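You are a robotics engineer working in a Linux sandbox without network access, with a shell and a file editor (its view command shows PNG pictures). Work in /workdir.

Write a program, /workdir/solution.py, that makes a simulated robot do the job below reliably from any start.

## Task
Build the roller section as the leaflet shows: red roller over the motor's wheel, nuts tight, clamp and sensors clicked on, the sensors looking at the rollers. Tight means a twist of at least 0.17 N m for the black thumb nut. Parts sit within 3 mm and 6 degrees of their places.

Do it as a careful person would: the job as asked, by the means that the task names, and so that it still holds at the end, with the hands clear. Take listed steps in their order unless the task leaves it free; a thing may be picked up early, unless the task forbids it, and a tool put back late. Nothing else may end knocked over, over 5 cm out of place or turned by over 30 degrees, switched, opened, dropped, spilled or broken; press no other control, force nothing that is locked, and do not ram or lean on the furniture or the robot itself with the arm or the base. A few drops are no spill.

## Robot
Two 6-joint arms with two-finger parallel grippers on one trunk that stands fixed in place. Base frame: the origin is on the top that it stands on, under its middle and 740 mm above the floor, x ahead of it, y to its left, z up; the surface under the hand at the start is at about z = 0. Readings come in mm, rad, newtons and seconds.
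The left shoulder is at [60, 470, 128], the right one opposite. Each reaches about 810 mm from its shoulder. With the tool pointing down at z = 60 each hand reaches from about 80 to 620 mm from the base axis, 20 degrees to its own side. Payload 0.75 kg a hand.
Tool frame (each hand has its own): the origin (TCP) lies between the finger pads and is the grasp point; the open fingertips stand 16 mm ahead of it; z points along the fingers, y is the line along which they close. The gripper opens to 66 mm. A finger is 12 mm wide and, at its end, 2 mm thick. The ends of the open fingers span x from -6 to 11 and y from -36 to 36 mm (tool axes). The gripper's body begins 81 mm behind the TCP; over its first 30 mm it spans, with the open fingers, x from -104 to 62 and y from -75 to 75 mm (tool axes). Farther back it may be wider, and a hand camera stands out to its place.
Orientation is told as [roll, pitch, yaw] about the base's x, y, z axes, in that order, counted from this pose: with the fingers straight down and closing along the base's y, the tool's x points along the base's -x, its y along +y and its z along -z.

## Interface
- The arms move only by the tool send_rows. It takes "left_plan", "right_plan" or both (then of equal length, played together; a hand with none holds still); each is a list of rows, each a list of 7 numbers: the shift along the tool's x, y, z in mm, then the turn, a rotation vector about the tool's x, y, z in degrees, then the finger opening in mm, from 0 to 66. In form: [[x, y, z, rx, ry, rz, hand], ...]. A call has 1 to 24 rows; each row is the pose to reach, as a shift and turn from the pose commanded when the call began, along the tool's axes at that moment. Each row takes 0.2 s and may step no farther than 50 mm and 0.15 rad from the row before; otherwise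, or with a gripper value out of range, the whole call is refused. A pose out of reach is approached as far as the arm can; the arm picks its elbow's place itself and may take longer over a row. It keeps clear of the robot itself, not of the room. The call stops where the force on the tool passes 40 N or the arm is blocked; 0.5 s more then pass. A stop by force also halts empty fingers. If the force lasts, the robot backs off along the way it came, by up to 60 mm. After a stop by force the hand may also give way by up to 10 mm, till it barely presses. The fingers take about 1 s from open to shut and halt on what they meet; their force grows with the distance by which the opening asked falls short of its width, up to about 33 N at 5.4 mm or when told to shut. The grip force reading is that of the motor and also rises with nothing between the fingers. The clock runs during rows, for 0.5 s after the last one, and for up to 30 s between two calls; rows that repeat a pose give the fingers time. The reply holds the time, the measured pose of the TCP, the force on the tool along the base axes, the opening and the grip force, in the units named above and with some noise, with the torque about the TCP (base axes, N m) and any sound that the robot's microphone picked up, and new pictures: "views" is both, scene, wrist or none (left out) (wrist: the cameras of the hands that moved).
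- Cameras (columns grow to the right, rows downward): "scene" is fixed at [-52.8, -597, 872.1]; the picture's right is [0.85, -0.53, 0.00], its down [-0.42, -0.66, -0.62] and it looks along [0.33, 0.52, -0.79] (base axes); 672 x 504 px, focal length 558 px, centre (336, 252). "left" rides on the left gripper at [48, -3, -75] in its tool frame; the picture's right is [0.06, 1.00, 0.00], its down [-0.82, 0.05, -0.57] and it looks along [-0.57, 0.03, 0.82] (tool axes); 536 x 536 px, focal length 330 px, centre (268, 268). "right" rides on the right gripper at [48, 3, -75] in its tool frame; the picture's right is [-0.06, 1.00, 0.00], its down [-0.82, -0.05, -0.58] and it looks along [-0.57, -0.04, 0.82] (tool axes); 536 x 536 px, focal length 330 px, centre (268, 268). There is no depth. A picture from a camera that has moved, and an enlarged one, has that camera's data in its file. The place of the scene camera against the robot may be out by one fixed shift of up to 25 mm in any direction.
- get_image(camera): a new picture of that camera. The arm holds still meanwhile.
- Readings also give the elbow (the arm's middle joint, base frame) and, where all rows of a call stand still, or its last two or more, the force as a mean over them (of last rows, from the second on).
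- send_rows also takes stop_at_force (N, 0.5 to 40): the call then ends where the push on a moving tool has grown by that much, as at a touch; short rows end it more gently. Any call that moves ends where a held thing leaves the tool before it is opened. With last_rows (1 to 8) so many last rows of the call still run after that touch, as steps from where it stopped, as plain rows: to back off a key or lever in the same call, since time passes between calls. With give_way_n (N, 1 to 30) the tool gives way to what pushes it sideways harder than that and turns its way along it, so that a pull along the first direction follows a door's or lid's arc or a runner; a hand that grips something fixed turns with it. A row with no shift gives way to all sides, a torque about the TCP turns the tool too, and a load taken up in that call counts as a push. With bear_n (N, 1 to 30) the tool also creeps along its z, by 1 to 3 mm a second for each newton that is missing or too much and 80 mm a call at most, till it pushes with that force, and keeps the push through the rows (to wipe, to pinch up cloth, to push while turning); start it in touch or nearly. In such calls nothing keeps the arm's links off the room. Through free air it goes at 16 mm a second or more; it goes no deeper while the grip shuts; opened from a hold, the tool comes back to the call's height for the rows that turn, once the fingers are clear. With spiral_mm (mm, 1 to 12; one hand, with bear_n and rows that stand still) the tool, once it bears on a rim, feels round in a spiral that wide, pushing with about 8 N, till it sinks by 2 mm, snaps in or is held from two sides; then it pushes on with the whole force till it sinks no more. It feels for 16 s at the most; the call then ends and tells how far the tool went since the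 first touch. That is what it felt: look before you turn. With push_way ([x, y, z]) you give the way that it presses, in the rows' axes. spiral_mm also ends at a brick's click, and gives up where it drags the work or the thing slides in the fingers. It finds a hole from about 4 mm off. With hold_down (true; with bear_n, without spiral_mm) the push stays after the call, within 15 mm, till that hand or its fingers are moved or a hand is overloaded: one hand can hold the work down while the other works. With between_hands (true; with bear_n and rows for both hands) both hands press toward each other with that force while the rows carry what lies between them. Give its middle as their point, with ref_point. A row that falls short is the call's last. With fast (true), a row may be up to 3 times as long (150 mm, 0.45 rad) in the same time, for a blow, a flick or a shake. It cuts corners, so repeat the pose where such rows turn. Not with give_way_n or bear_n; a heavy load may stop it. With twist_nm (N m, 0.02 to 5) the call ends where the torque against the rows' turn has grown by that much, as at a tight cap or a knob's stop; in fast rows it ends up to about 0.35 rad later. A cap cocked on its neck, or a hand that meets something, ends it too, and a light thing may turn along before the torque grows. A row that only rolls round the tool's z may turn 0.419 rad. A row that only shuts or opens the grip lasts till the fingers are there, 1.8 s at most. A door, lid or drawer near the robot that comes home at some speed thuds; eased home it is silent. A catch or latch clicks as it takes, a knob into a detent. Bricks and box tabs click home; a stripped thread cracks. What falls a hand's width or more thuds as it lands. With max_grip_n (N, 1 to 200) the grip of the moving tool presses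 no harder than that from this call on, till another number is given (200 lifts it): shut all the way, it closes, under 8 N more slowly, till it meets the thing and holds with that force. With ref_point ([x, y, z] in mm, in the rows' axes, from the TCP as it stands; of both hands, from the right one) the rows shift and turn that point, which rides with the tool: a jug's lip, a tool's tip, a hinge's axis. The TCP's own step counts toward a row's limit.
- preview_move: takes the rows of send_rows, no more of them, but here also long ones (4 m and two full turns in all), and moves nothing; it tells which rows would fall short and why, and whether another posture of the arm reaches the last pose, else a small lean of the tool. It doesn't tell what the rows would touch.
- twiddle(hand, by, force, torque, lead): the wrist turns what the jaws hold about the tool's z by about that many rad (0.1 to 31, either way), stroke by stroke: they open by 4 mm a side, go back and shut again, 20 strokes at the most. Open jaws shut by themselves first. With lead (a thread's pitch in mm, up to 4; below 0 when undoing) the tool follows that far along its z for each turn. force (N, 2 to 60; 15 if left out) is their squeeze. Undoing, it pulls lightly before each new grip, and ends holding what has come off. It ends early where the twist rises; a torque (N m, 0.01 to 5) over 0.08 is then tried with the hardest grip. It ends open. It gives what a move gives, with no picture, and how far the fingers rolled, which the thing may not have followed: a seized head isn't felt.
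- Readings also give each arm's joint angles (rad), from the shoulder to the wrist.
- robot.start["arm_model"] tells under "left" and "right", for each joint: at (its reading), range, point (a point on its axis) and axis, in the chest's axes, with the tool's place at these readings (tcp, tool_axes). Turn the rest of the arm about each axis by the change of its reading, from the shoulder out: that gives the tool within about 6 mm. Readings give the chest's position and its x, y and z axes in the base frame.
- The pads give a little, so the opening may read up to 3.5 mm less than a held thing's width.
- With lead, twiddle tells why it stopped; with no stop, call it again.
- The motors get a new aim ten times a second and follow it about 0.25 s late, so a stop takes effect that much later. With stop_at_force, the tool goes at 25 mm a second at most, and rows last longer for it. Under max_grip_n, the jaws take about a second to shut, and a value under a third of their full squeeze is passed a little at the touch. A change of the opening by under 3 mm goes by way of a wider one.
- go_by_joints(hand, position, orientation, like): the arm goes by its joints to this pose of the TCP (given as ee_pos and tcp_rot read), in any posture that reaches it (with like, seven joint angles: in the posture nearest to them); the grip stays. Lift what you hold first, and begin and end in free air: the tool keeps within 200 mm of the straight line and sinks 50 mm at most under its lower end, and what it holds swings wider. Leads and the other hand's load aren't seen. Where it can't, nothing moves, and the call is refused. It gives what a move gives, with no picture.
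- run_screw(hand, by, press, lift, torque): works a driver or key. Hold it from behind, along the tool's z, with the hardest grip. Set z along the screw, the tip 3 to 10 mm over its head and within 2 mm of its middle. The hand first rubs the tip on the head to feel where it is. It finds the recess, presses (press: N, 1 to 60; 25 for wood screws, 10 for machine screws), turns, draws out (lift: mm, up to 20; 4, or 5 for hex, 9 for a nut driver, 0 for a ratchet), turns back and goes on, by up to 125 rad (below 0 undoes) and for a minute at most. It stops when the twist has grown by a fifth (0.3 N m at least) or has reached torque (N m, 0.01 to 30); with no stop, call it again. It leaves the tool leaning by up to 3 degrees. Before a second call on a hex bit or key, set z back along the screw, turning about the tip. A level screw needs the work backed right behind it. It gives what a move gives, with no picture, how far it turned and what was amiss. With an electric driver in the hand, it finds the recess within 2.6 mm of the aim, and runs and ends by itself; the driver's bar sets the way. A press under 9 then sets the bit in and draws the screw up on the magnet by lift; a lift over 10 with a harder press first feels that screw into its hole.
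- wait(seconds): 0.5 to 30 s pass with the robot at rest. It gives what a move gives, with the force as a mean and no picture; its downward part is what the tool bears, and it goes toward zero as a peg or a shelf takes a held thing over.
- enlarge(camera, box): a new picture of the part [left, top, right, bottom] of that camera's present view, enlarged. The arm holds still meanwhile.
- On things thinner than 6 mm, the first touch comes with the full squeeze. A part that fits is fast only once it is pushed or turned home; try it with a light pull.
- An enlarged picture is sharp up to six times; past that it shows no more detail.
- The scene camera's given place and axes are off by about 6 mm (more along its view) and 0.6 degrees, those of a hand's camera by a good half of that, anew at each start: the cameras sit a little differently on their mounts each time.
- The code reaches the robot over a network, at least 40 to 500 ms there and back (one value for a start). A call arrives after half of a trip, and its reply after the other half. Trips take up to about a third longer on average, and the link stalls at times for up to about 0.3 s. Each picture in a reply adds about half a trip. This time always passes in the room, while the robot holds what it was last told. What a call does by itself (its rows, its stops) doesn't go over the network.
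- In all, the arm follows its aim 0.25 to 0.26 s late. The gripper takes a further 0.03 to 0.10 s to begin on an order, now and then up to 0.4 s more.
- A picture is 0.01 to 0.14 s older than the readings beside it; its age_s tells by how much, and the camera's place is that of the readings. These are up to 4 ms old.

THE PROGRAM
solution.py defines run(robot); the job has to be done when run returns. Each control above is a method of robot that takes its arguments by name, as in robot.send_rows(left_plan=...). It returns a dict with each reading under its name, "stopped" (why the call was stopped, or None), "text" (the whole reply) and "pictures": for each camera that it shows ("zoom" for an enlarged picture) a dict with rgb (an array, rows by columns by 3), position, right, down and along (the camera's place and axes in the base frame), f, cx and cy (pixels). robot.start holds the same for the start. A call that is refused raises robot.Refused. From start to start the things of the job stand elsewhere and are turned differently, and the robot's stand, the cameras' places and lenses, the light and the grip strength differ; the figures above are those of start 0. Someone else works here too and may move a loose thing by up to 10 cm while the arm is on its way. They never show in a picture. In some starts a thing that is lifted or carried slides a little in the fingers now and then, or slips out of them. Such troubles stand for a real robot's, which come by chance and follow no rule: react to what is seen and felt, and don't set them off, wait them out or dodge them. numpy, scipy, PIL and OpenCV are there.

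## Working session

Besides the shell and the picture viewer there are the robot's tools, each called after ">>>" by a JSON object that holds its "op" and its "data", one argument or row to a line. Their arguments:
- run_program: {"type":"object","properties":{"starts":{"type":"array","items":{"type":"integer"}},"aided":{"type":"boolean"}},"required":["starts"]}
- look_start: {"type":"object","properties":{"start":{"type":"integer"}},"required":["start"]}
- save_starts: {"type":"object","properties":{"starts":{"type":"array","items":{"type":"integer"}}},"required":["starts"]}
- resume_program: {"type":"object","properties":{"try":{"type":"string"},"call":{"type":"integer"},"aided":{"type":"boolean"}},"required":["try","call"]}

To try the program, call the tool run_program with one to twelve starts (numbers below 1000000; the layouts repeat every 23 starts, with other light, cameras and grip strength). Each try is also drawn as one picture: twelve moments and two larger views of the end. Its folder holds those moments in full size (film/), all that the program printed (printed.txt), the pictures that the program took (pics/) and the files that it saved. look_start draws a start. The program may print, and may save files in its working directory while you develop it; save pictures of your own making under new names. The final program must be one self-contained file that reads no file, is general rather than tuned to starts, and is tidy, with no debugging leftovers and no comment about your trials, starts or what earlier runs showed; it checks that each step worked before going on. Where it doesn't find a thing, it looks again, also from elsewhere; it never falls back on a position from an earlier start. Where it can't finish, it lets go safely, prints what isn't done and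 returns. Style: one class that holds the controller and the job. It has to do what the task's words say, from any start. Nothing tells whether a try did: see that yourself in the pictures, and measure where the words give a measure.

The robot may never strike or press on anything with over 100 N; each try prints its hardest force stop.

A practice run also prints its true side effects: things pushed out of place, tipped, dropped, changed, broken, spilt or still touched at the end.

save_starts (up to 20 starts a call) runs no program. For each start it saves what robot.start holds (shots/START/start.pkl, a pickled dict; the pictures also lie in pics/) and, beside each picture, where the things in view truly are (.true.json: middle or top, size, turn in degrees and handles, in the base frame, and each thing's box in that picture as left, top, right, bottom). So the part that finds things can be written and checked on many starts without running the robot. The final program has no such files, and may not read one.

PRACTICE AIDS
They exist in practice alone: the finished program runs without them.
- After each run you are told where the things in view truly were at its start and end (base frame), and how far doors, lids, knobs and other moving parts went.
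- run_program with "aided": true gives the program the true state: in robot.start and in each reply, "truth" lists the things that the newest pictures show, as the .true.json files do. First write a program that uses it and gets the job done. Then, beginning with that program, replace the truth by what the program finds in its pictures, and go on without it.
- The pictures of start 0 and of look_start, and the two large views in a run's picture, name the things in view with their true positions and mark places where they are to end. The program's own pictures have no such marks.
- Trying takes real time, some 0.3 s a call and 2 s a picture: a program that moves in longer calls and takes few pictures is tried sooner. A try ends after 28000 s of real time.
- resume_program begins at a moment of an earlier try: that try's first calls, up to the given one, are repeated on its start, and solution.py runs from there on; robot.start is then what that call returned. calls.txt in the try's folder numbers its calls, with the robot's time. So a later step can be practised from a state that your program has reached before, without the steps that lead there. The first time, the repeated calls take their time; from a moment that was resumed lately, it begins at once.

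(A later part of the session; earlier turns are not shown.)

```bash
cd /workdir/runs/015_start2; grep -v "wide" dev.txt | cut -c1-210 | head -75
```

```text
#0 t=0 cpu=2 fetch nut 
#0 t=0 cpu=3 pick right nut cost 0.77 [207.57 -263.79 23.72 | -0.01 -0.02 43.80]
   pic [3] r rail sup 0.77 n 130 move [3.72 -3.00 0.44 | 0.12 0.01 -0.39] sd [0.50 0.41 0.51 | 0.25 0.18 0.16] sw 1.1 
   pic [3] r sensor sup 0.59 n 86 move [2.94 -0.03 -0.56 | 0.17 -0.15 0.46] sd [0.23 0.36 0.49 | 0.22 0.23 0.48] sw -0.6 
   pic [3] r sensor sup 0.54 n 91 move [1.56 -2.44 -0.24 | 0.13 0.05 0.48] sd [0.31 0.24 0.47 | 0.23 0.22 0.43] sw 1.0 
   pic [3] r nut sup 0.88 n 38 move [-0.13 1.72 -0.39 | 0.00 0.03 -5.35] sd [0.17 0.07 0.49 | 0.24 0.24 1.30] sw -1.7 
   pic [3] r steel roller sup 0.02 n 62 move [-1.55 3.96 0.01 | -0.01 -0.00 -0.13] sd [0.30 1.26 1.51 | 0.24 0.25 0.77] sw 0.2 
   pic [3] r steel roller sup 0.12 n 38 move [-3.43 1.86 -0.34 | -0.01 -0.00 -0.15] sd [0.34 1.94 1.30 | 0.23 0.25 0.74] sw -0.0 
   pic [3] r nut sup 0.89 n 38 move [-0.10 0.01 -0.30 | -0.01 0.02 -0.13] sd [0.16 0.07 0.46 | 0.23 0.24 0.93] sw -1.5 
   pic [5] r nut sup 0.87 n 42 move [-0.38 0.39 -0.41 | -0.08 -0.09 0.01] sd [0.19 0.06 0.43 | 0.23 0.24 0.79] sw -1.2 
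   pic [7] r nut sup 0.88 n 43 move [-0.24 0.07 -0.45 | 0.01 -0.17 -0.01] sd [0.19 0.06 0.38 | 0.22 0.23 0.67] sw -0.6 
   #9 servo 2 calls from [0.62 0.07 -0.68 | -0.20 0.09 -0.17] to [-0.06 -0.37 -1.54 | -0.38 0.36 0.11]
   #10 fingers 0 -> 23.2 32.2
   pic [11] r nut sup 0.88 n 31 move [0.25 -0.23 -0.06 | -0.15 -0.02 0.07] sd [0.19 0.08 0.36 | 0.35 0.33 1.13] sw -0.5 
   picked True
#11 t=919 cpu=5 insert right  
   pic [14] r plate sup 0.91 n 297 move [-0.21 -0.72 0.76 | -0.11 -0.05 -0.03] sd [0.07 0.09 0.14 | 0.09 0.05 0.04] sw 0.3 
   pic [14] r nut sup 0.88 n 29 move [-0.06 -0.04 -0.07 | 0.33 1.23 -0.41] sd [0.23 0.12 0.40 | 0.55 0.48 0.78] sw -0.7 
   held in plate [159.47 35.68 42.91 | 0.51 1.44 -0.49] F [0.3, 0.4, 0.3] w 23.2
   pic [16] r plate sup 0.91 n 292 move [0.25 -0.13 0.17 | -0.02 0.00 -0.01] sd [0.05 0.08 0.11 | 0.07 0.04 0.03] sw -0.0 
   pic [16] r nut sup 0.88 n 30 move [-0.09 0.00 -0.09 | 0.07 0.27 -0.03] sd [0.20 0.09 0.36 | 0.43 0.38 0.63] sw -0.8 
   held in plate [158.74 34.80 21.35 | 0.08 0.47 0.03] F [-0.4, -0.6, 0.1] w 23.2
   #19 servo 3 calls from [0.23 -1.05 -4.36 | -0.47 0.09 -0.03] to [-0.04 -0.26 -1.30 | 0.01 0.05 0.05]
#19 t=934 cpu=6 dip right 4.802697361276259
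   pic [21] r plate sup 0.91 n 281 move [-0.12 0.09 0.18 | 0.02 0.03 -0.05] sd [0.05 0.08 0.12 | 0.07 0.05 0.03] sw -0.1 
   pic [21] r nut sup 0.88 n 29 move [-0.06 0.01 -0.08 | 0.07 0.14 -0.13] sd [0.18 0.08 0.33 | 0.37 0.33 0.56] sw -0.7 
   held in plate [159.68 34.74 13.76 | -0.32 -0.29 -0.18] F [-1.5, -2.7, -0.9] w 23.2
start nut [159.68 34.74 13.76 | -0.32 -0.29 -0.18] q7 -0.607 aim7 -0.606 F [-1.5, -2.7, -0.9] M [0.21, -0.14, 0.02] w 23.2
#21 t=937 cpu=6 press right 4
pressed nut [159.64 34.71 11.92 | -0.26 -0.19 -0.19] q7 -0.607 aim7 -0.606 F [-2.9, -4.6, -2.1] M [0.27, -0.14, -0.01] w 23.2
   pic [24] r plate sup 0.91 n 278 move [0.14 -0.04 -0.24 | 0.01 -0.03 0.01] sd [0.05 0.07 0.10 | 0.06 0.04 0.03] sw -0.1 
   pic [24] r nut sup 0.88 n 28 move [-0.07 0.01 -0.06 | 0.04 0.18 -0.07] sd [0.17 0.07 0.30 | 0.33 0.30 0.51] sw -0.7 
   held in plate [159.41 34.75 12.13 | -0.25 -0.00 -0.27] F [-2.2, -4.3, -1.1] w 23.2
side (6, 0) nut [158.92 35.72 13.87 | -0.32 -0.06 -0.02] q7 -0.613 aim7 -0.618 F [-9.1, -10.4, -0.5] M [0.14, -0.16, 0.01] w 23.2
back nut [158.81 35.66 13.56 | -0.31 -0.03 -0.13] q7 -0.611 aim7 -0.606 F [4.6, 7.0, 1.4] M [-0.24, 0.18, 0.01] w 23.2
side (-6, 0) nut [159.11 34.74 12.35 | -0.23 -0.17 -0.55] q7 -0.600 aim7 -0.599 F [8.8, 11.3, -1.6] M [-0.1, 0.14, 0.01] w 23.2
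back nut [159.32 34.79 12.87 | -0.25 -0.20 -0.33] q7 -0.604 aim7 -0.610 F [-4.0, -5.5, -3.6] M [0.27, -0.22, 0.01] w 23.2
side (0, 6) nut [158.43 35.34 14.31 | -0.38 -0.39 -0.55] q7 -0.600 aim7 -0.596 F [-9.2, -13.5, -0.1] M [0.15, -0.05, 0.0] w 23.2
back nut [158.55 35.34 13.81 | -0.39 -0.36 -0.38] q7 -0.604 aim7 -0.604 F [4.7, 5.8, 2.6] M [-0.32, 0.2, -0.02] w 23.2
side (0, -6) nut [159.30 34.52 11.21 | -0.33 -0.18 -0.07] q7 -0.609 aim7 -0.611 F [10.4, 14.9, -1.0] M [-0.29, 0.09, -0.03] w 23.2
back nut [159.66 34.25 11.63 | -0.43 -0.29 -0.13] q7 -0.609 aim7 -0.603 F [-3.4, -5.0, -3.6] M [0.26, -0.17, 0.01] w 23.2
   pic [33] r plate sup 0.91 n 279 move [-0.01 -0.39 0.16 | -0.02 0.02 0.04] sd [0.05 0.08 0.11 | 0.06 0.04 0.03] sw 0.0 
   pic [33] r nut sup 0.90 n 28 move [-0.07 0.00 -0.03 | 0.03 0.32 -0.05] sd [0.15 0.06 0.28 | 0.31 0.27 0.47] sw -0.8 
   held in plate [159.62 34.62 11.88 | -0.38 0.02 -0.21] F [-3.9, -5.2, -3.3] w 23.2
bearing nut [159.48 34.64 10.96 | -0.57 0.04 -0.23] q7 -0.611 aim7 -0.608 F [0.7, 1.5, 7.8] M [-0.35, 0.09, 0.01] w 23.2
turn nut [159.73 35.49 10.96 | 0.18 -0.13 -23.01] q7 -0.215 aim7 -0.208 F [-1.3, -3.8, 4.8] M [0.17, 0.04, 0.0] w 23.2
turn nut [159.92 35.33 11.05 | 0.67 -0.44 -45.89] q7 0.182 aim7 0.192 F [-1.8, -3.9, 4.4] M [0.25, -0.07, 0.07] w 23.2
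turn nut [160.43 35.48 10.84 | 1.37 -0.82 -68.69] q7 0.579 aim7 0.592 F [-0.2, -0.9, 7.8] M [0.16, -0.1, 0.09] w 23.2
turn nut [161.08 34.35 10.87 | 2.35 -1.49 -91.65] q7 0.984 aim7 0.992 F [-3.8, -8.1, 6.2] M [0.02, -0.23, 0.11] w 23.3
turn nut [160.95 34.07 10.78 | 2.86 -1.99 -114.82] q7 1.384 aim7 1.392 F [-3.8, -5.6, 8.2] M [0.33, -0.01, 0.01] w 23.3
turn nut [160.87 33.89 10.71 | 3.71 -2.41 -137.64] q7 1.782 aim7 1.792 F [-5.7, -9.0, 4.6] M [0.22, -0.12, 0.04] w 23.3
turn nut [160.83 33.69 10.64 | 4.71 -2.79 -160.48] q7 2.182 aim7 2.192 F [-0.1, -2.2, 9.7] M [0.16, -0.06, 0.06] w 23.3
turn nut [160.66 33.66 10.40 | -5.46 3.07 176.40] q7 2.581 aim7 2.592 F [2.0, 0.4, 11.1] M [-0.28, 0.3, 0.02] w 23.2
   pic [43] r plate sup 0.90 n 72 move [0.54 -0.61 -0.02 | 0.06 -0.12 -0.10] sd [0.08 0.28 0.44 | 0.12 0.15 0.09] sw 0.5 
   pic [43] r nut sup 0.23 n 29 move [0.12 -0.01 0.28 | -0.03 -0.13 0.01] sd [0.15 0.06 0.27 | 0.30 0.27 0.45] sw 2.9 
   held in plate [161.42 34.90 9.97 | -4.31 0.75 176.46] F [2.0, 1.1, 11.5] w 23.2
#43 t=964 cpu=8 press right -3
pulled nut [161.41 34.81 10.14 | -4.30 0.75 176.47] q7 2.587 aim7 2.588 F [-2.1, -2.4, -2.0] M [0.27, -0.17, 0.0] w 23.2
   pic [46] r plate sup 0.91 n 71 move [0.00 -0.04 -0.01 | 0.02 -0.03 -0.00] sd [0.07 0.23 0.40 | 0.11 0.14 0.07] sw 0.5 
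   pic [46] r nut sup 0.87 n 27 move [0.00 -0.03 0.01 | -0.13 0.00 0.16] sd [0.32 0.12 0.58 | 0.54 0.50 0.90] sw -0.5 
   held in plate [161.41 34.89 10.08 | -4.27 0.58 176.63] F [-2.3, -2.7, -1.5] w 23.2
left errors [ 0.85  0.63  0.3  -1.75  0.16 -0.33] [-0.51 -0.26  0.06  0.01  0.74  0.06] [-0.06  0.03 -0.01  0.22] mount [0.19 -1.33 1.83 | 0.03 0.15 -0.28] drag [[2.0, -3.3, 5.0, -0.7, -2.6, 1.1], [0.6, 2.3, 1.
right errors [-1.08  0.42 -0.62  2.42  3.22 -2.49] [-0.36 -0.28 -0.14  0.   -0.12  0.03] [-0.01  0.04  0.06 -0.17] mount [2.18 4.32 0.41 | -0.38 -0.05 -0.03] drag [[-1.1, -2.9, 2.3, -2.0, 0.5, -0.6], [0.6, 0.1,
plate [299.65 40.65 13.19 | -0.01 -0.02 -90.49]
pink frame True [263.67 41.81 12.91 | 0.06 -0.15 -90.53] mounted [-0.84 -0.99 -0.27 | 0.13 -0.04 -0.04]
green frame True [333.49 39.72 12.41 | 0.03 0.36 -90.47] mounted [0.64 -1.15 -0.78 | -0.22 0.26 0.02]
rail True [303.24 -182.92 -1.56 | 0.19 -0.18 -0.83] 
rail True [292.12 266.83 -1.57 | 0.09 0.09 177.63] 
stop True [509.86 429.16 -0.88 | 0.08 0.14 110.53] 
stop True [411.39 -422.53 0.05 | -0.09 0.11 92.05] 
red roller True [348.04 445.39 12.25 | -0.04 -0.02 102.48] 
clamp True [300.45 -406.96 0.55 | -0.04 -0.12 73.68] 
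sensor True [260.97 -245.34 -0.34 | 0.11 -0.26 -92.07] 
sensor True [256.42 -324.77 0.13 | 0.37 0.06 -55.48] 
motor True [146.61 0.14 0.00 | 0.00 0.00 -89.52] 
```

```bash
cd /workdir; ls; ls src dev runs; wc -l src/*.py
```

```text
dev
pics
runs
shots
solution.py
src
start0
dev:
__pycache__
bundle.py
col.py
cols.pkl
det.py
det2.py
det3.py
dr.py
dump.py
ex.py
fit_007_start0.pkl
fit_007_start3.pkl
fit_007_start8.pkl
kin.py
label.py
labels.pkl
leaf.py
mods.py
mods2.py
mont.py
old_c_job.py
plan_test.py
plateT.pkl
sol.py
t1.py
t10.py
t11.py
t12.py
t13.py
t2.py
t20.py
t21.py
t22.py
t23.py
t24.py
t3.py
t4.py
t5.py
t6.py
t7.py
t8.py
t9.py
tools.py
util.py
v.py
vis.py

runs:
002_start1
004_start0
005_start0
006_start0
007_start0
007_start3
007_start8
008_start0
008_start3
009_start0
009_start3
010_start1
010_start10
010_start2
010_start4
010_start5
010_start6
010_start7
010_start9
011_start0
011_start1
012_start0
013_start0
014_start0
014_start2
014_start3
014_start4
015_start2

src:
a_geometry.py
ab_models.py
b_vision.py
bb_spot.py
build.py
c1_belief.py
c2_move.py
c3_find.py
c4_job.py
experiments.py
hook.py
  254 src/a_geometry.py
  144 src/ab_models.py
  199 src/b_vision.py
  105 src/bb_spot.py
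    9 src/build.py
  175 src/c1_belief.py
  195 src/c2_move.py
   84 src/c3_find.py
  265 src/c4_job.py
   34 src/experiments.py
   97 src/hook.py
 1561 total
```

```bash
cd /workdir/src; cat a_geometry.py ab_models.py
```

```text
"""Builds the roller section with two arms, guided by the hand cameras.

Every part is a small set of convex solids. Parts are found by colour and located by fitting their
edges. One Kalman filter ties the parts, the plate, the camera mounts and the arms' joint errors
together, and the arms are servoed through their joint friction to the poses that it gives.
Lengths are in mm.
"""
import functools
import itertools
from types import SimpleNamespace as Bag

import cv2
import numpy as np
from scipy.linalg import block_diag
from scipy.spatial import ConvexHull
from scipy.spatial.transform import Rotation

cv2.setNumThreads(1)

UP = np.array([0.0, 0.0, 1.0])
TOOL_DOWN = np.diag([-1.0, 1.0, -1.0])


# ---------------------------------------------------------------------------------------- poses
def pose(at=(0, 0, 0), turn=None):
    """A 4x4 pose from a position and a rotation matrix."""
    T = np.eye(4)
    T[:3, 3] = at
    if turn is not None:
        T[:3, :3] = turn
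    return T


def rot(vector):
    return cv2.Rodrigues(np.array(vector, float))[0]


def turned(x=0.0, y=0.0, z=0.0):
    """A pure turn: degrees about x, then y, then z."""
    return pose(turn=Rotation.from_euler("xyz", (x, y, z), degrees=True).as_matrix())


def flat(x, y, z=0.0, yaw=0.0):
    return pose((x, y, z), rot(UP * np.radians(yaw)))


def raised(T, height):
    return pose(UP * height) @ T


def inv(T):
    return pose(-T[:3, :3].T @ T[:3, 3], T[:3, :3].T)


def put(T, points):
    return np.asarray(points, float) @ T[:3, :3].T + T[:3, 3]


def step(vector):
    """A pose from a shift and a rotation vector."""
    return pose(vector[:3], rot(vector[3:]))


def six(T):
    return np.r_[T[:3, 3], Rotation.from_matrix(T[:3, :3]).as_rotvec()]


def between(A, B):
    """The shift and the rotation vector, in base axes, that lead from pose A to pose B."""
    return six(pose(B[:3, 3] - A[:3, 3], B[:3, :3] @ A[:3, :3].T))


def skew(v):
    return np.array([[0, -v[2], v[1]], [v[2], 0, -v[0]], [-v[1], v[0], 0]])


def adjoint(T):
    """Carries a small step in T's own axes over to the axes that T is given in."""
    R = T[:3, :3]
    return np.block([[R, skew(T[:3, 3]) @ R], [np.zeros((3, 3)), R]])


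def spread(mm, degrees):
    """Covariance of a small step with these standard deviations."""
    return np.diag(np.r_[np.ones(3) * mm, np.radians(np.ones(3) * degrees)] ** 2)


def level_spread(T, mm, degrees):
    """Covariance, in T's own axes, of a step whose standard deviations are told in base axes."""
    A = adjoint(pose(turn=T[:3, :3].T))
    return A @ spread(mm, degrees) @ A.T


def length(v):
    return np.linalg.norm(v, axis=-1)


def unit(v):
    return v / (length(v)[..., None] + 1e-12)


def yaw_of(T):
    return np.degrees(np.arctan2(T[1, 0], T[0, 0]))


def wrap(angle, period=360.0):
    return (angle + period / 2) % period - period / 2


# ----------------------------------------------------------------------------------------- arms
JOINTS = [0, 1, 3, 4, 5, 6]
SHOULDER, ELBOW, ROLL = 1, 2, 5


def read_chain(start, side):
    """An arm's joint axes in the base frame."""
    model = start["arm_model"][side]
    square = lambda axes: Rotation.from_matrix(np.array(axes, float).T).as_matrix()
    chest = pose(start["chest position"], square(start["chest axes"]))
    at, point, axis, limits = (np.array(model[key], float)[JOINTS] for key in ("at", "point", "axis", "range"))
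    return Bag(at=at, point=put(chest, point), axis=unit(axis @ chest[:3, :3].T), limits=limits,
               tool=chest @ pose(model["tcp"], square(model["tool_axes"])))


def forward(chain, q):
    """The tool's pose, its Jacobian, and a point on each joint's axis."""
    R, shift, axes, points = np.eye(3), np.zeros(3), np.empty((6, 3)), np.empty((6, 3))
    for j in range(6):
        axes[j], points[j] = R @ chain.axis[j], R @ chain.point[j] + shift
        R = R @ rot(chain.axis[j] * (q[j] - chain.at[j]))
        shift = points[j] - R @ chain.point[j]
    T = pose(shift, R) @ chain.tool
    return T, np.vstack([np.cross(axes, T[:3, 3] - points).T, axes.T]), points


def backward(chain, T, q):
    """Joint angles near q that give this pose, or None."""
    for _ in range(40):
        now, J, _ = forward(chain, q)
        miss = between(now, T)
        if length(miss[:3]) < 1e-3 and length(miss[3:]) < 1e-5:
            return q
        change = np.linalg.lstsq(J, miss, rcond=None)[0]
        q = q + change * min(1.0, 0.4 / np.abs(change).max())
        if q[ELBOW] < 0.2:
            return None
    return None


def weight_torques(chain, q, payload=0.0):
    """The rough torque (N m) that the arm's weight and a payload (kg) put on each joint."""
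    T, J, p = forward(chain, q)
    masses = ((0.8, (p[1] + p[2]) / 2, 2), (0.8, (p[2] + p[4]) / 2, 3), (0.9, (p[4] + T[:3, 3]) / 2, 5),
              (payload, T[:3, 3], 5))
    torques = np.zeros(6)
    for mass, at, borne_by in masses:
        torques[:borne_by] += (np.cross(at - p, -9.81e-3 * mass * UP) * J[3:].T).sum(1)[:borne_by]
    return torques


# --------------------------------------------------------------------------------------- solids
COLOURS = dict(mat=(35, 82, 103), plate=(192, 187, 182), pink=(150, 60, 78), green=(104, 136, 72),
               navy=(32, 36, 72), grey=(66, 66, 68), steel=(140, 142, 144), gear=(114, 115, 117),
               black=(34, 34, 34), red=(148, 51, 58), purple=(115, 106, 146), yellow=(164, 144, 58),
               blue=(52, 84, 130), white=(200, 198, 198), cap=(91, 84, 86), tray=(60, 60, 62),
               hole=(36, 36, 36), hidden=(33, 33, 33))
PAINT = {name: k for k, name in enumerate(COLOURS)}
OPPONENT = np.array([[0.33, 0.33, 0.33], [0.7, -0.7, 0.0], [0.4, 0.4, -0.8]])
TINT = np.log(np.array(list(COLOURS.values()), float) + 12) @ OPPONENT.T


def hull(paint, corners, edges=(), rounding=0.0):
    """A convex solid; its edges are pairs of corner numbers."""
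    corners = np.array(corners, float)
    planes = np.unique(np.round(ConvexHull(corners).equations, 6), axis=0)
    return Bag(paint=PAINT[paint], corners=corners, planes=planes, edges=list(edges), rounding=rounding, radius=None)


def prism(paint, outline, low, high, axis=2, rounding=0.0):
    """A convex outline drawn out from low to high along an axis."""
    n = len(outline)
    corners = [np.insert(np.array(p, float), axis, h) for h in (low, high) for p in outline]
    edges = [(a + k, a + (k + 1) % n) for a in (0, n) for k in range(n)] + [(k, k + n) for k in range(n)]
    return hull(paint, corners, edges, rounding)


def box(paint, x0, x1, y0, y1, z0, z1, rounding=0.0):
    return prism(paint, [(x0, y0), (x1, y0), (x1, y1), (x0, y1)], z0, z1, 2, rounding)


def rod(paint, a, b, radius, rounding=0.0):
    a, b = np.array(a, float), np.array(b, float)
    axis = unit(b - a)
    u = unit(np.cross(axis, (0.3, 0.5, 0.8)))
    v = np.cross(axis, u)
    angles = np.arange(12)[:, None] * np.pi / 6
    ring = 1.02 * radius * (np.cos(angles) * u + np.sin(angles) * v)
    return Bag(paint=PAINT[paint], corners=np.vstack([a + ring, b + ring]), a=a, b=b, axis=axis, u=u, v=v,
               radius=radius, rounding=rounding)


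def moved(solid, T):
    """A copy of a solid at another pose."""
    copy = Bag(**vars(solid))
    copy.corners = put(T, solid.corners)
    if solid.radius is None:
        copy.planes = solid.planes @ inv(T)
    else:
        copy.a, copy.b = put(T, [solid.a, solid.b])
        copy.axis, copy.u, copy.v = np.array([solid.axis, solid.u, solid.v]) @ T[:3, :3].T
    return copy


def edge_runs(s):
    """For each edge of a solid: its length, and a function from a fraction of it to point, way and two normals."""
    if s.radius is None:
        for i, j in s.edges:
            a, b = s.corners[i], s.corners[j]
            off = np.abs(s.planes @ np.r_[a, 1]) + np.abs(s.planes @ np.r_[b, 1])
            first, second = s.planes[np.argsort(off)[:2], :3]
            way, span = unit(b - a), length(b - a) - 1.0 - s.rounding
            yield span, lambda t: ((a + b) / 2 + (t - 0.5) * span * way, way, first, second)
    else:
        out = lambda t: np.cos(2 * np.pi * t) * s.u + np.sin(2 * np.pi * t) * s.v
        for end, normal in ((s.a, -s.axis), (s.b, s.axis)):
            yield 2 * np.pi * s.radius, lambda t: (end + s.radius * out(t), out(t + 0.25), out(t), normal)


def shape(solids, counts=None):
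    """A rigid set of solids with points strewn along its edges."""
    rows, numbers = [np.zeros((0, 15))], []
    for k, s in enumerate(solids):
        for span, run in edge_runs(s):
            n = max(0, int(span / 0.5)) if counts is None else counts[len(numbers)]
            numbers.append(n)
            serial = np.arange(n)[:, None]
            columns = run((serial + 0.5) / max(n, 1)) + (k, serial - n // 2, s.rounding)
            rows.append(np.hstack([column + np.zeros((n, 1)) for column in columns]))
    return Bag(solids=solids, rows=np.vstack(rows), counts=numbers, corners=np.vstack([s.corners for s in solids]))


def clearance(solids, points):
    """About how far each of the points is from the solids."""
    least = np.full(len(points), np.inf)
    for s in solids:
        if s.radius is None:
            off = (points @ s.planes[:, :3].T + s.planes[:, 3]).max(1)
        else:
            h = (points - s.a) @ s.axis
            off = np.max([length(points - s.a - h[:, None] * s.axis) - s.radius, -h, h - length(s.b - s.a)], 0)
        least = np.minimum(least, off)
    return least


# ---------------------------------------------------------------------------------------- parts
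# The plate's x runs along the roller section, its y points to the sensor posts and its top is at z = 0.
# A part's axes are those of the plate when it sits in its place.
PLATE_TOP = 13.0
WALL_TOP = 60.3
SLOTS = [38.0 * k - 95.0 for k in range(6)]


def hole(x, y, z, radius):
    return rod("hole", (x, y, z - 0.1), (x, y, z + 0.02), radius)


def plate_solids():
    solids = [box("plate", -185, 185, -60, 80, -PLATE_TOP, 0, 0.8)]
    for s, paint, edge in ((-1, "pink", -60), (1, "green", 80)):
        solids += [box(paint, -148, 148, 35 * s - 4, 35 * s + 4, -0.5, 0.03),
                   box("grey", 76 * s - 7, 76 * s + 7, 57, 71, 0, 58, 0.8),
                   box("grey", 76 * s - 4, 76 * s + 4, 60, 68, 58, 68, 0.8),
                   box("grey", 44.2 * s - 77.5, 44.2 * s - 74.5, -12, 12, 0, 5, 0.5),
                   box("grey", -77, -57, 15.2 * s - 1.5, 15.2 * s + 1.5, 0, 5, 0.5),
                   rod("steel", (-44.2, 18.1 * s, 0), (-44.2, 18.1 * s, 7.5), 1.9)]
        for e in (-1, 1):
            solids += [rod("steel", (160 * e, 35 * s, 0), (160 * e, 35 * s, 17), 2.8),
                       box("navy", 170.6 * e, 185.9 * e, edge - 8 * s, edge + 0.9 * s, -PLATE_TOP, 0.6, 0.8)]
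    return solids


def motor_solids():
    return [box("green", -42, 42, -13.1, 13.1, 0, 4.5, 0.7), box("gear", -39.7, 3.5, -11.3, 11.3, 4.5, 32.7, 0.7),
            rod("steel", (3.5, 0, 17), (35.7, 0, 17), 12), rod("cap", (35.7, 0, 17), (40.7, 0, 17), 12, 1.0),
            rod("black", (-19, 14.4, 22.5), (-19, 21.5, 22.5), 16.8, 1.0),
            rod("pink", (-19, 21.4, 22.5), (-19, 21.6, 22.5), 9)]


def clamp_solids():
    return [box("pink", -8, 8, -22, 22, 31, 35.5, 0.7)] + [box("pink", -8, 8, 14 * s, 22 * s, 0, 31, 0.7) for s in (-1, 1)]


def frame_solids(paint):
    floor = 49.3
    solids = [box(paint, -174, 174, -12, 12, 0, 5.5, 0.7), box(paint, -126, 126, -4, 4, 5.5, floor, 0.7)]
    for a, b in zip([-126] + [x + 3.5 for x in SLOTS], [x - 3.5 for x in SLOTS] + [126]):
        outline = [(a, floor), (b, floor), (b, WALL_TOP - 2), (b - 2, WALL_TOP), (a + 2, WALL_TOP), (a, WALL_TOP - 2)]
        solids.append(prism(paint, outline, -4, 4, 1, 0.7))
    solids += [rod("steel", (x, 0, WALL_TOP), (x, 0, 69), 2.5, 1.0) for x in (-116, -76, 76, 116)]
    return solids + [hole(x, 0, 5.5, 3.6) for x in (-160, 160)]


def nut_solids():
    angles = np.radians(np.arange(12) * 30 + 15)
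    return [prism("black", 12.7 * np.c_[np.cos(angles), np.sin(angles)], 4.5, 15, 2, 0.3),
            rod("black", (0, 0, 0), (0, 0, 4.5), 7)]


def roller_solids(paint):
    return [rod(paint, (0, -27, 0), (0, 27, 0), 11, 1.0), rod("black", (0, -30, 0), (0, 30, 0), 5),
            rod("steel", (0, -40, 0), (0, 40, 0), 3)]


def rail_solids():
    return [box("purple", -105, 105, -6, 6, 0, 12, 0.7)] + [hole(x, 0, 12, 3) for x in (-76, 76)]


def stop_solids():
    return [box("yellow", -7, 7, -43, 43, 0, 18, 0.7)] + [hole(0, y, 18, 3.2) for y in (-35, 35)]


def sensor_solids():
    return [box("blue", -13, 13, -9, 9, 0, 28, 0.8), prism("white", [(-8, 6), (0, -6), (8, 6)], 27.9, 28.03),
            rod("black", (-4.5, -9, 19), (-4.5, -15, 19), 2.5, 1.5), rod("steel", (4.5, -9, 19), (4.5, -15, 19), 2.5, 1.5)]


def fingers(opening, paint="hidden"):
    """Both fingers in the tool's axes."""
    solids = []
    for s in (-1, 1):
        corners = np.array([(7.8, 0.1, 16), (-2.1, 0.1, 16), (7.8, 2, 16), (-2.1, 2, 16),
                            (22.8, 25.8, -50), (-23.7, 5.6, -50), (21.7, 5.6, -50), (-23.7, 25.8, -50)])
        root = [(-24, -49), (19, -41), (26.5, -46), (29, -53), (23, -85), (-35, -85)]
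        solids += [hull(paint, (corners + (0, opening / 2, 0)) * (1, s, 1), [(0, 1), (2, 4), (1, 5)]),
                   hull("hidden", [(x, s * (opening / 2 + y), z) for x, z in root for y in (5.5, 32)])]
    return shape(solids)


def kind(solids, paint, count, period, tip, across, width, rim, pegs=(0, 0), leans=(0,), spins=(0,), rest=0.0, click=False, pad=3.0):
    """What the job needs to know about one kind of part.

    paint: the colour to look for; period: the turn after which it looks the same; tip, across, width: where the
    fingertips go, the axis that they close along and how wide it is there; rim: its height over its seat when it
    first touches; pegs: this point and its opposite must be in line then; leans, spins: the tilts that the hand may
    have about the closing line, and about the part's own y; rest: the height of its origin on the table.
    """
    grasps = [turned(y=spin) @ pose(tip + UP * 5 * abs(np.sin(np.radians(lean)))) @ turned(z=flip + 90 * (across == "x"))
              @ turned(y=lean) @ pose(turn=TOOL_DOWN) @ pose((-pad, 0, -FINGERTIP[2]))
              for flip in (0, 180) for lean in leans for spin in spins]
    turns = [turned(y=spin, z=yaw) for yaw in range(0, 360, period) for spin in spins]
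    return Bag(model=shape(solids), paint=PAINT[paint], count=count, period=period, grasps=grasps, turns=turns, width=width,
               rim=rim, pegs=np.outer((-1, 1), np.r_[pegs, 0.0]), rest=rest, click=click)


FINGERTIP = np.array([3.0, 0.0, 16.0])
TILTS = (0, -8, 8, -16, 16, -24, 24, -32, 32)
PLATE = kind(plate_solids(), "plate", 1, 360, (0, 0, 0), "y", 0, 0, rest=PLATE_TOP)
TRAY = shape([box("tray", -25, 25, -42, 42, 0, 3.9)])
KINDS = {
    "pink frame": kind(frame_solids("pink"), "pink", 1, 180, (0, 0, 40), "y", 8, 17, (160, 0), TILTS),
    "green frame": kind(frame_solids("green"), "green", 1, 180, (0, 0, 40), "y", 8, 17, (160, 0), TILTS),
    "rail": kind(rail_solids(), "purple", 2, 180, (0, 0, 3), "y", 12, 8.7, (76, 0), TILTS),
    "stop": kind(stop_solids(), "yellow", 2, 180, (0, 0, 5), "x", 14, 8.7, (0, 35), TILTS),
    "red roller": kind(roller_solids("red"), "red", 1, 180, (0, 0, -6), "x", 22, 13, (0, 35), spins=TILTS, rest=15),
    "clamp": kind(clamp_solids(), "pink", 1, 180, (0, 0, 18), "y", 44, 7.5, (0, 18), click=True),
    "sensor": kind(sensor_solids(), "white", 2, 360, (0, 0, 10), "x", 26, 10, (8, 0), click=True),
    "motor": kind(motor_solids(), "gear", 1, 360, (11, 0, 9), "y", 24, 5, (40, 0)),
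    "steel roller": kind(roller_solids("steel"), "steel", 5, 180, (0, 0, -6), "x", 22, 13, (0, 35), spins=TILTS, rest=15),
    "nut": kind(nut_solids(), "black", 4, 30, (0, 0, 8), "y", 24.5, 11.5, pad=0.5),
}

# The leaflet's steps: the part, its seat on the plate, and the frames that carry it.
BOTH = ("pink frame", "green frame")
STEPS = ([("motor", flat(-76, 0), ()), ("clamp", flat(-44.2, 0), ()),
          ("green frame", flat(0, 35), ()), ("pink frame", flat(0, -35), ())]
         + [("nut", flat(x, y, 5.5), ()) for x in (160, -160) for y in (35, -35)]
         + [("red roller" if x == SLOTS[0] else "steel roller", flat(x, 0, 52.3), BOTH) for x in SLOTS[::-1]]
         + [("rail", flat(0, 35, WALL_TOP), BOTH[1:]), ("rail", flat(0, -35, WALL_TOP), BOTH[:1])]
         + [("stop", flat(x, 0, WALL_TOP), BOTH) for x in (116, -116)]
         + [("sensor", flat(x, 64, 58), ()) for x in (76, -76)])

# The hands keep off the table, the walls, the leaflet's stand, the camera mast and the arms' feet.
KEEP_OFF = [box("mat", -200, 900, -900, 900, -50, 0), box("mat", 735, 900, -900, 900, 0, 900),
            box("mat", -200, 900, 625, 900, 0, 900), rod("mat", (0, 0, 0), (0, 0, 900), 55),
            prism("mat", [(503, 0), (640, 260), (700, 0)], -235, 235, 1)]
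KEEP_OFF += [rod("mat", (60, y, 0), (60, y, top), radius) for y in (-470, 470) for top, radius in ((22, 105), (150, 65))]


def hand_points(opening):
    """Points on the outside of the gripper, in the tool's axes."""
    finger = [(x, s * (opening / 2 + y), z) for s in (-1, 1) for z in np.linspace(16, -50, 9)
              for x in (7.8 + 0.23 * (16 - z), 3, -2.1 - 0.33 * (16 - z)) for y in (0.5, 2 + 0.36 * (16 - z))]
    body = [(x * u, y * v, z) for x, y in ((25, 75), (62, 25), (104, 25)) for u in (-1, 1) for v in (-1, 1)
            for z in (-78, -115, -150) if x * u < 100]
    return np.array(finger + body)
```

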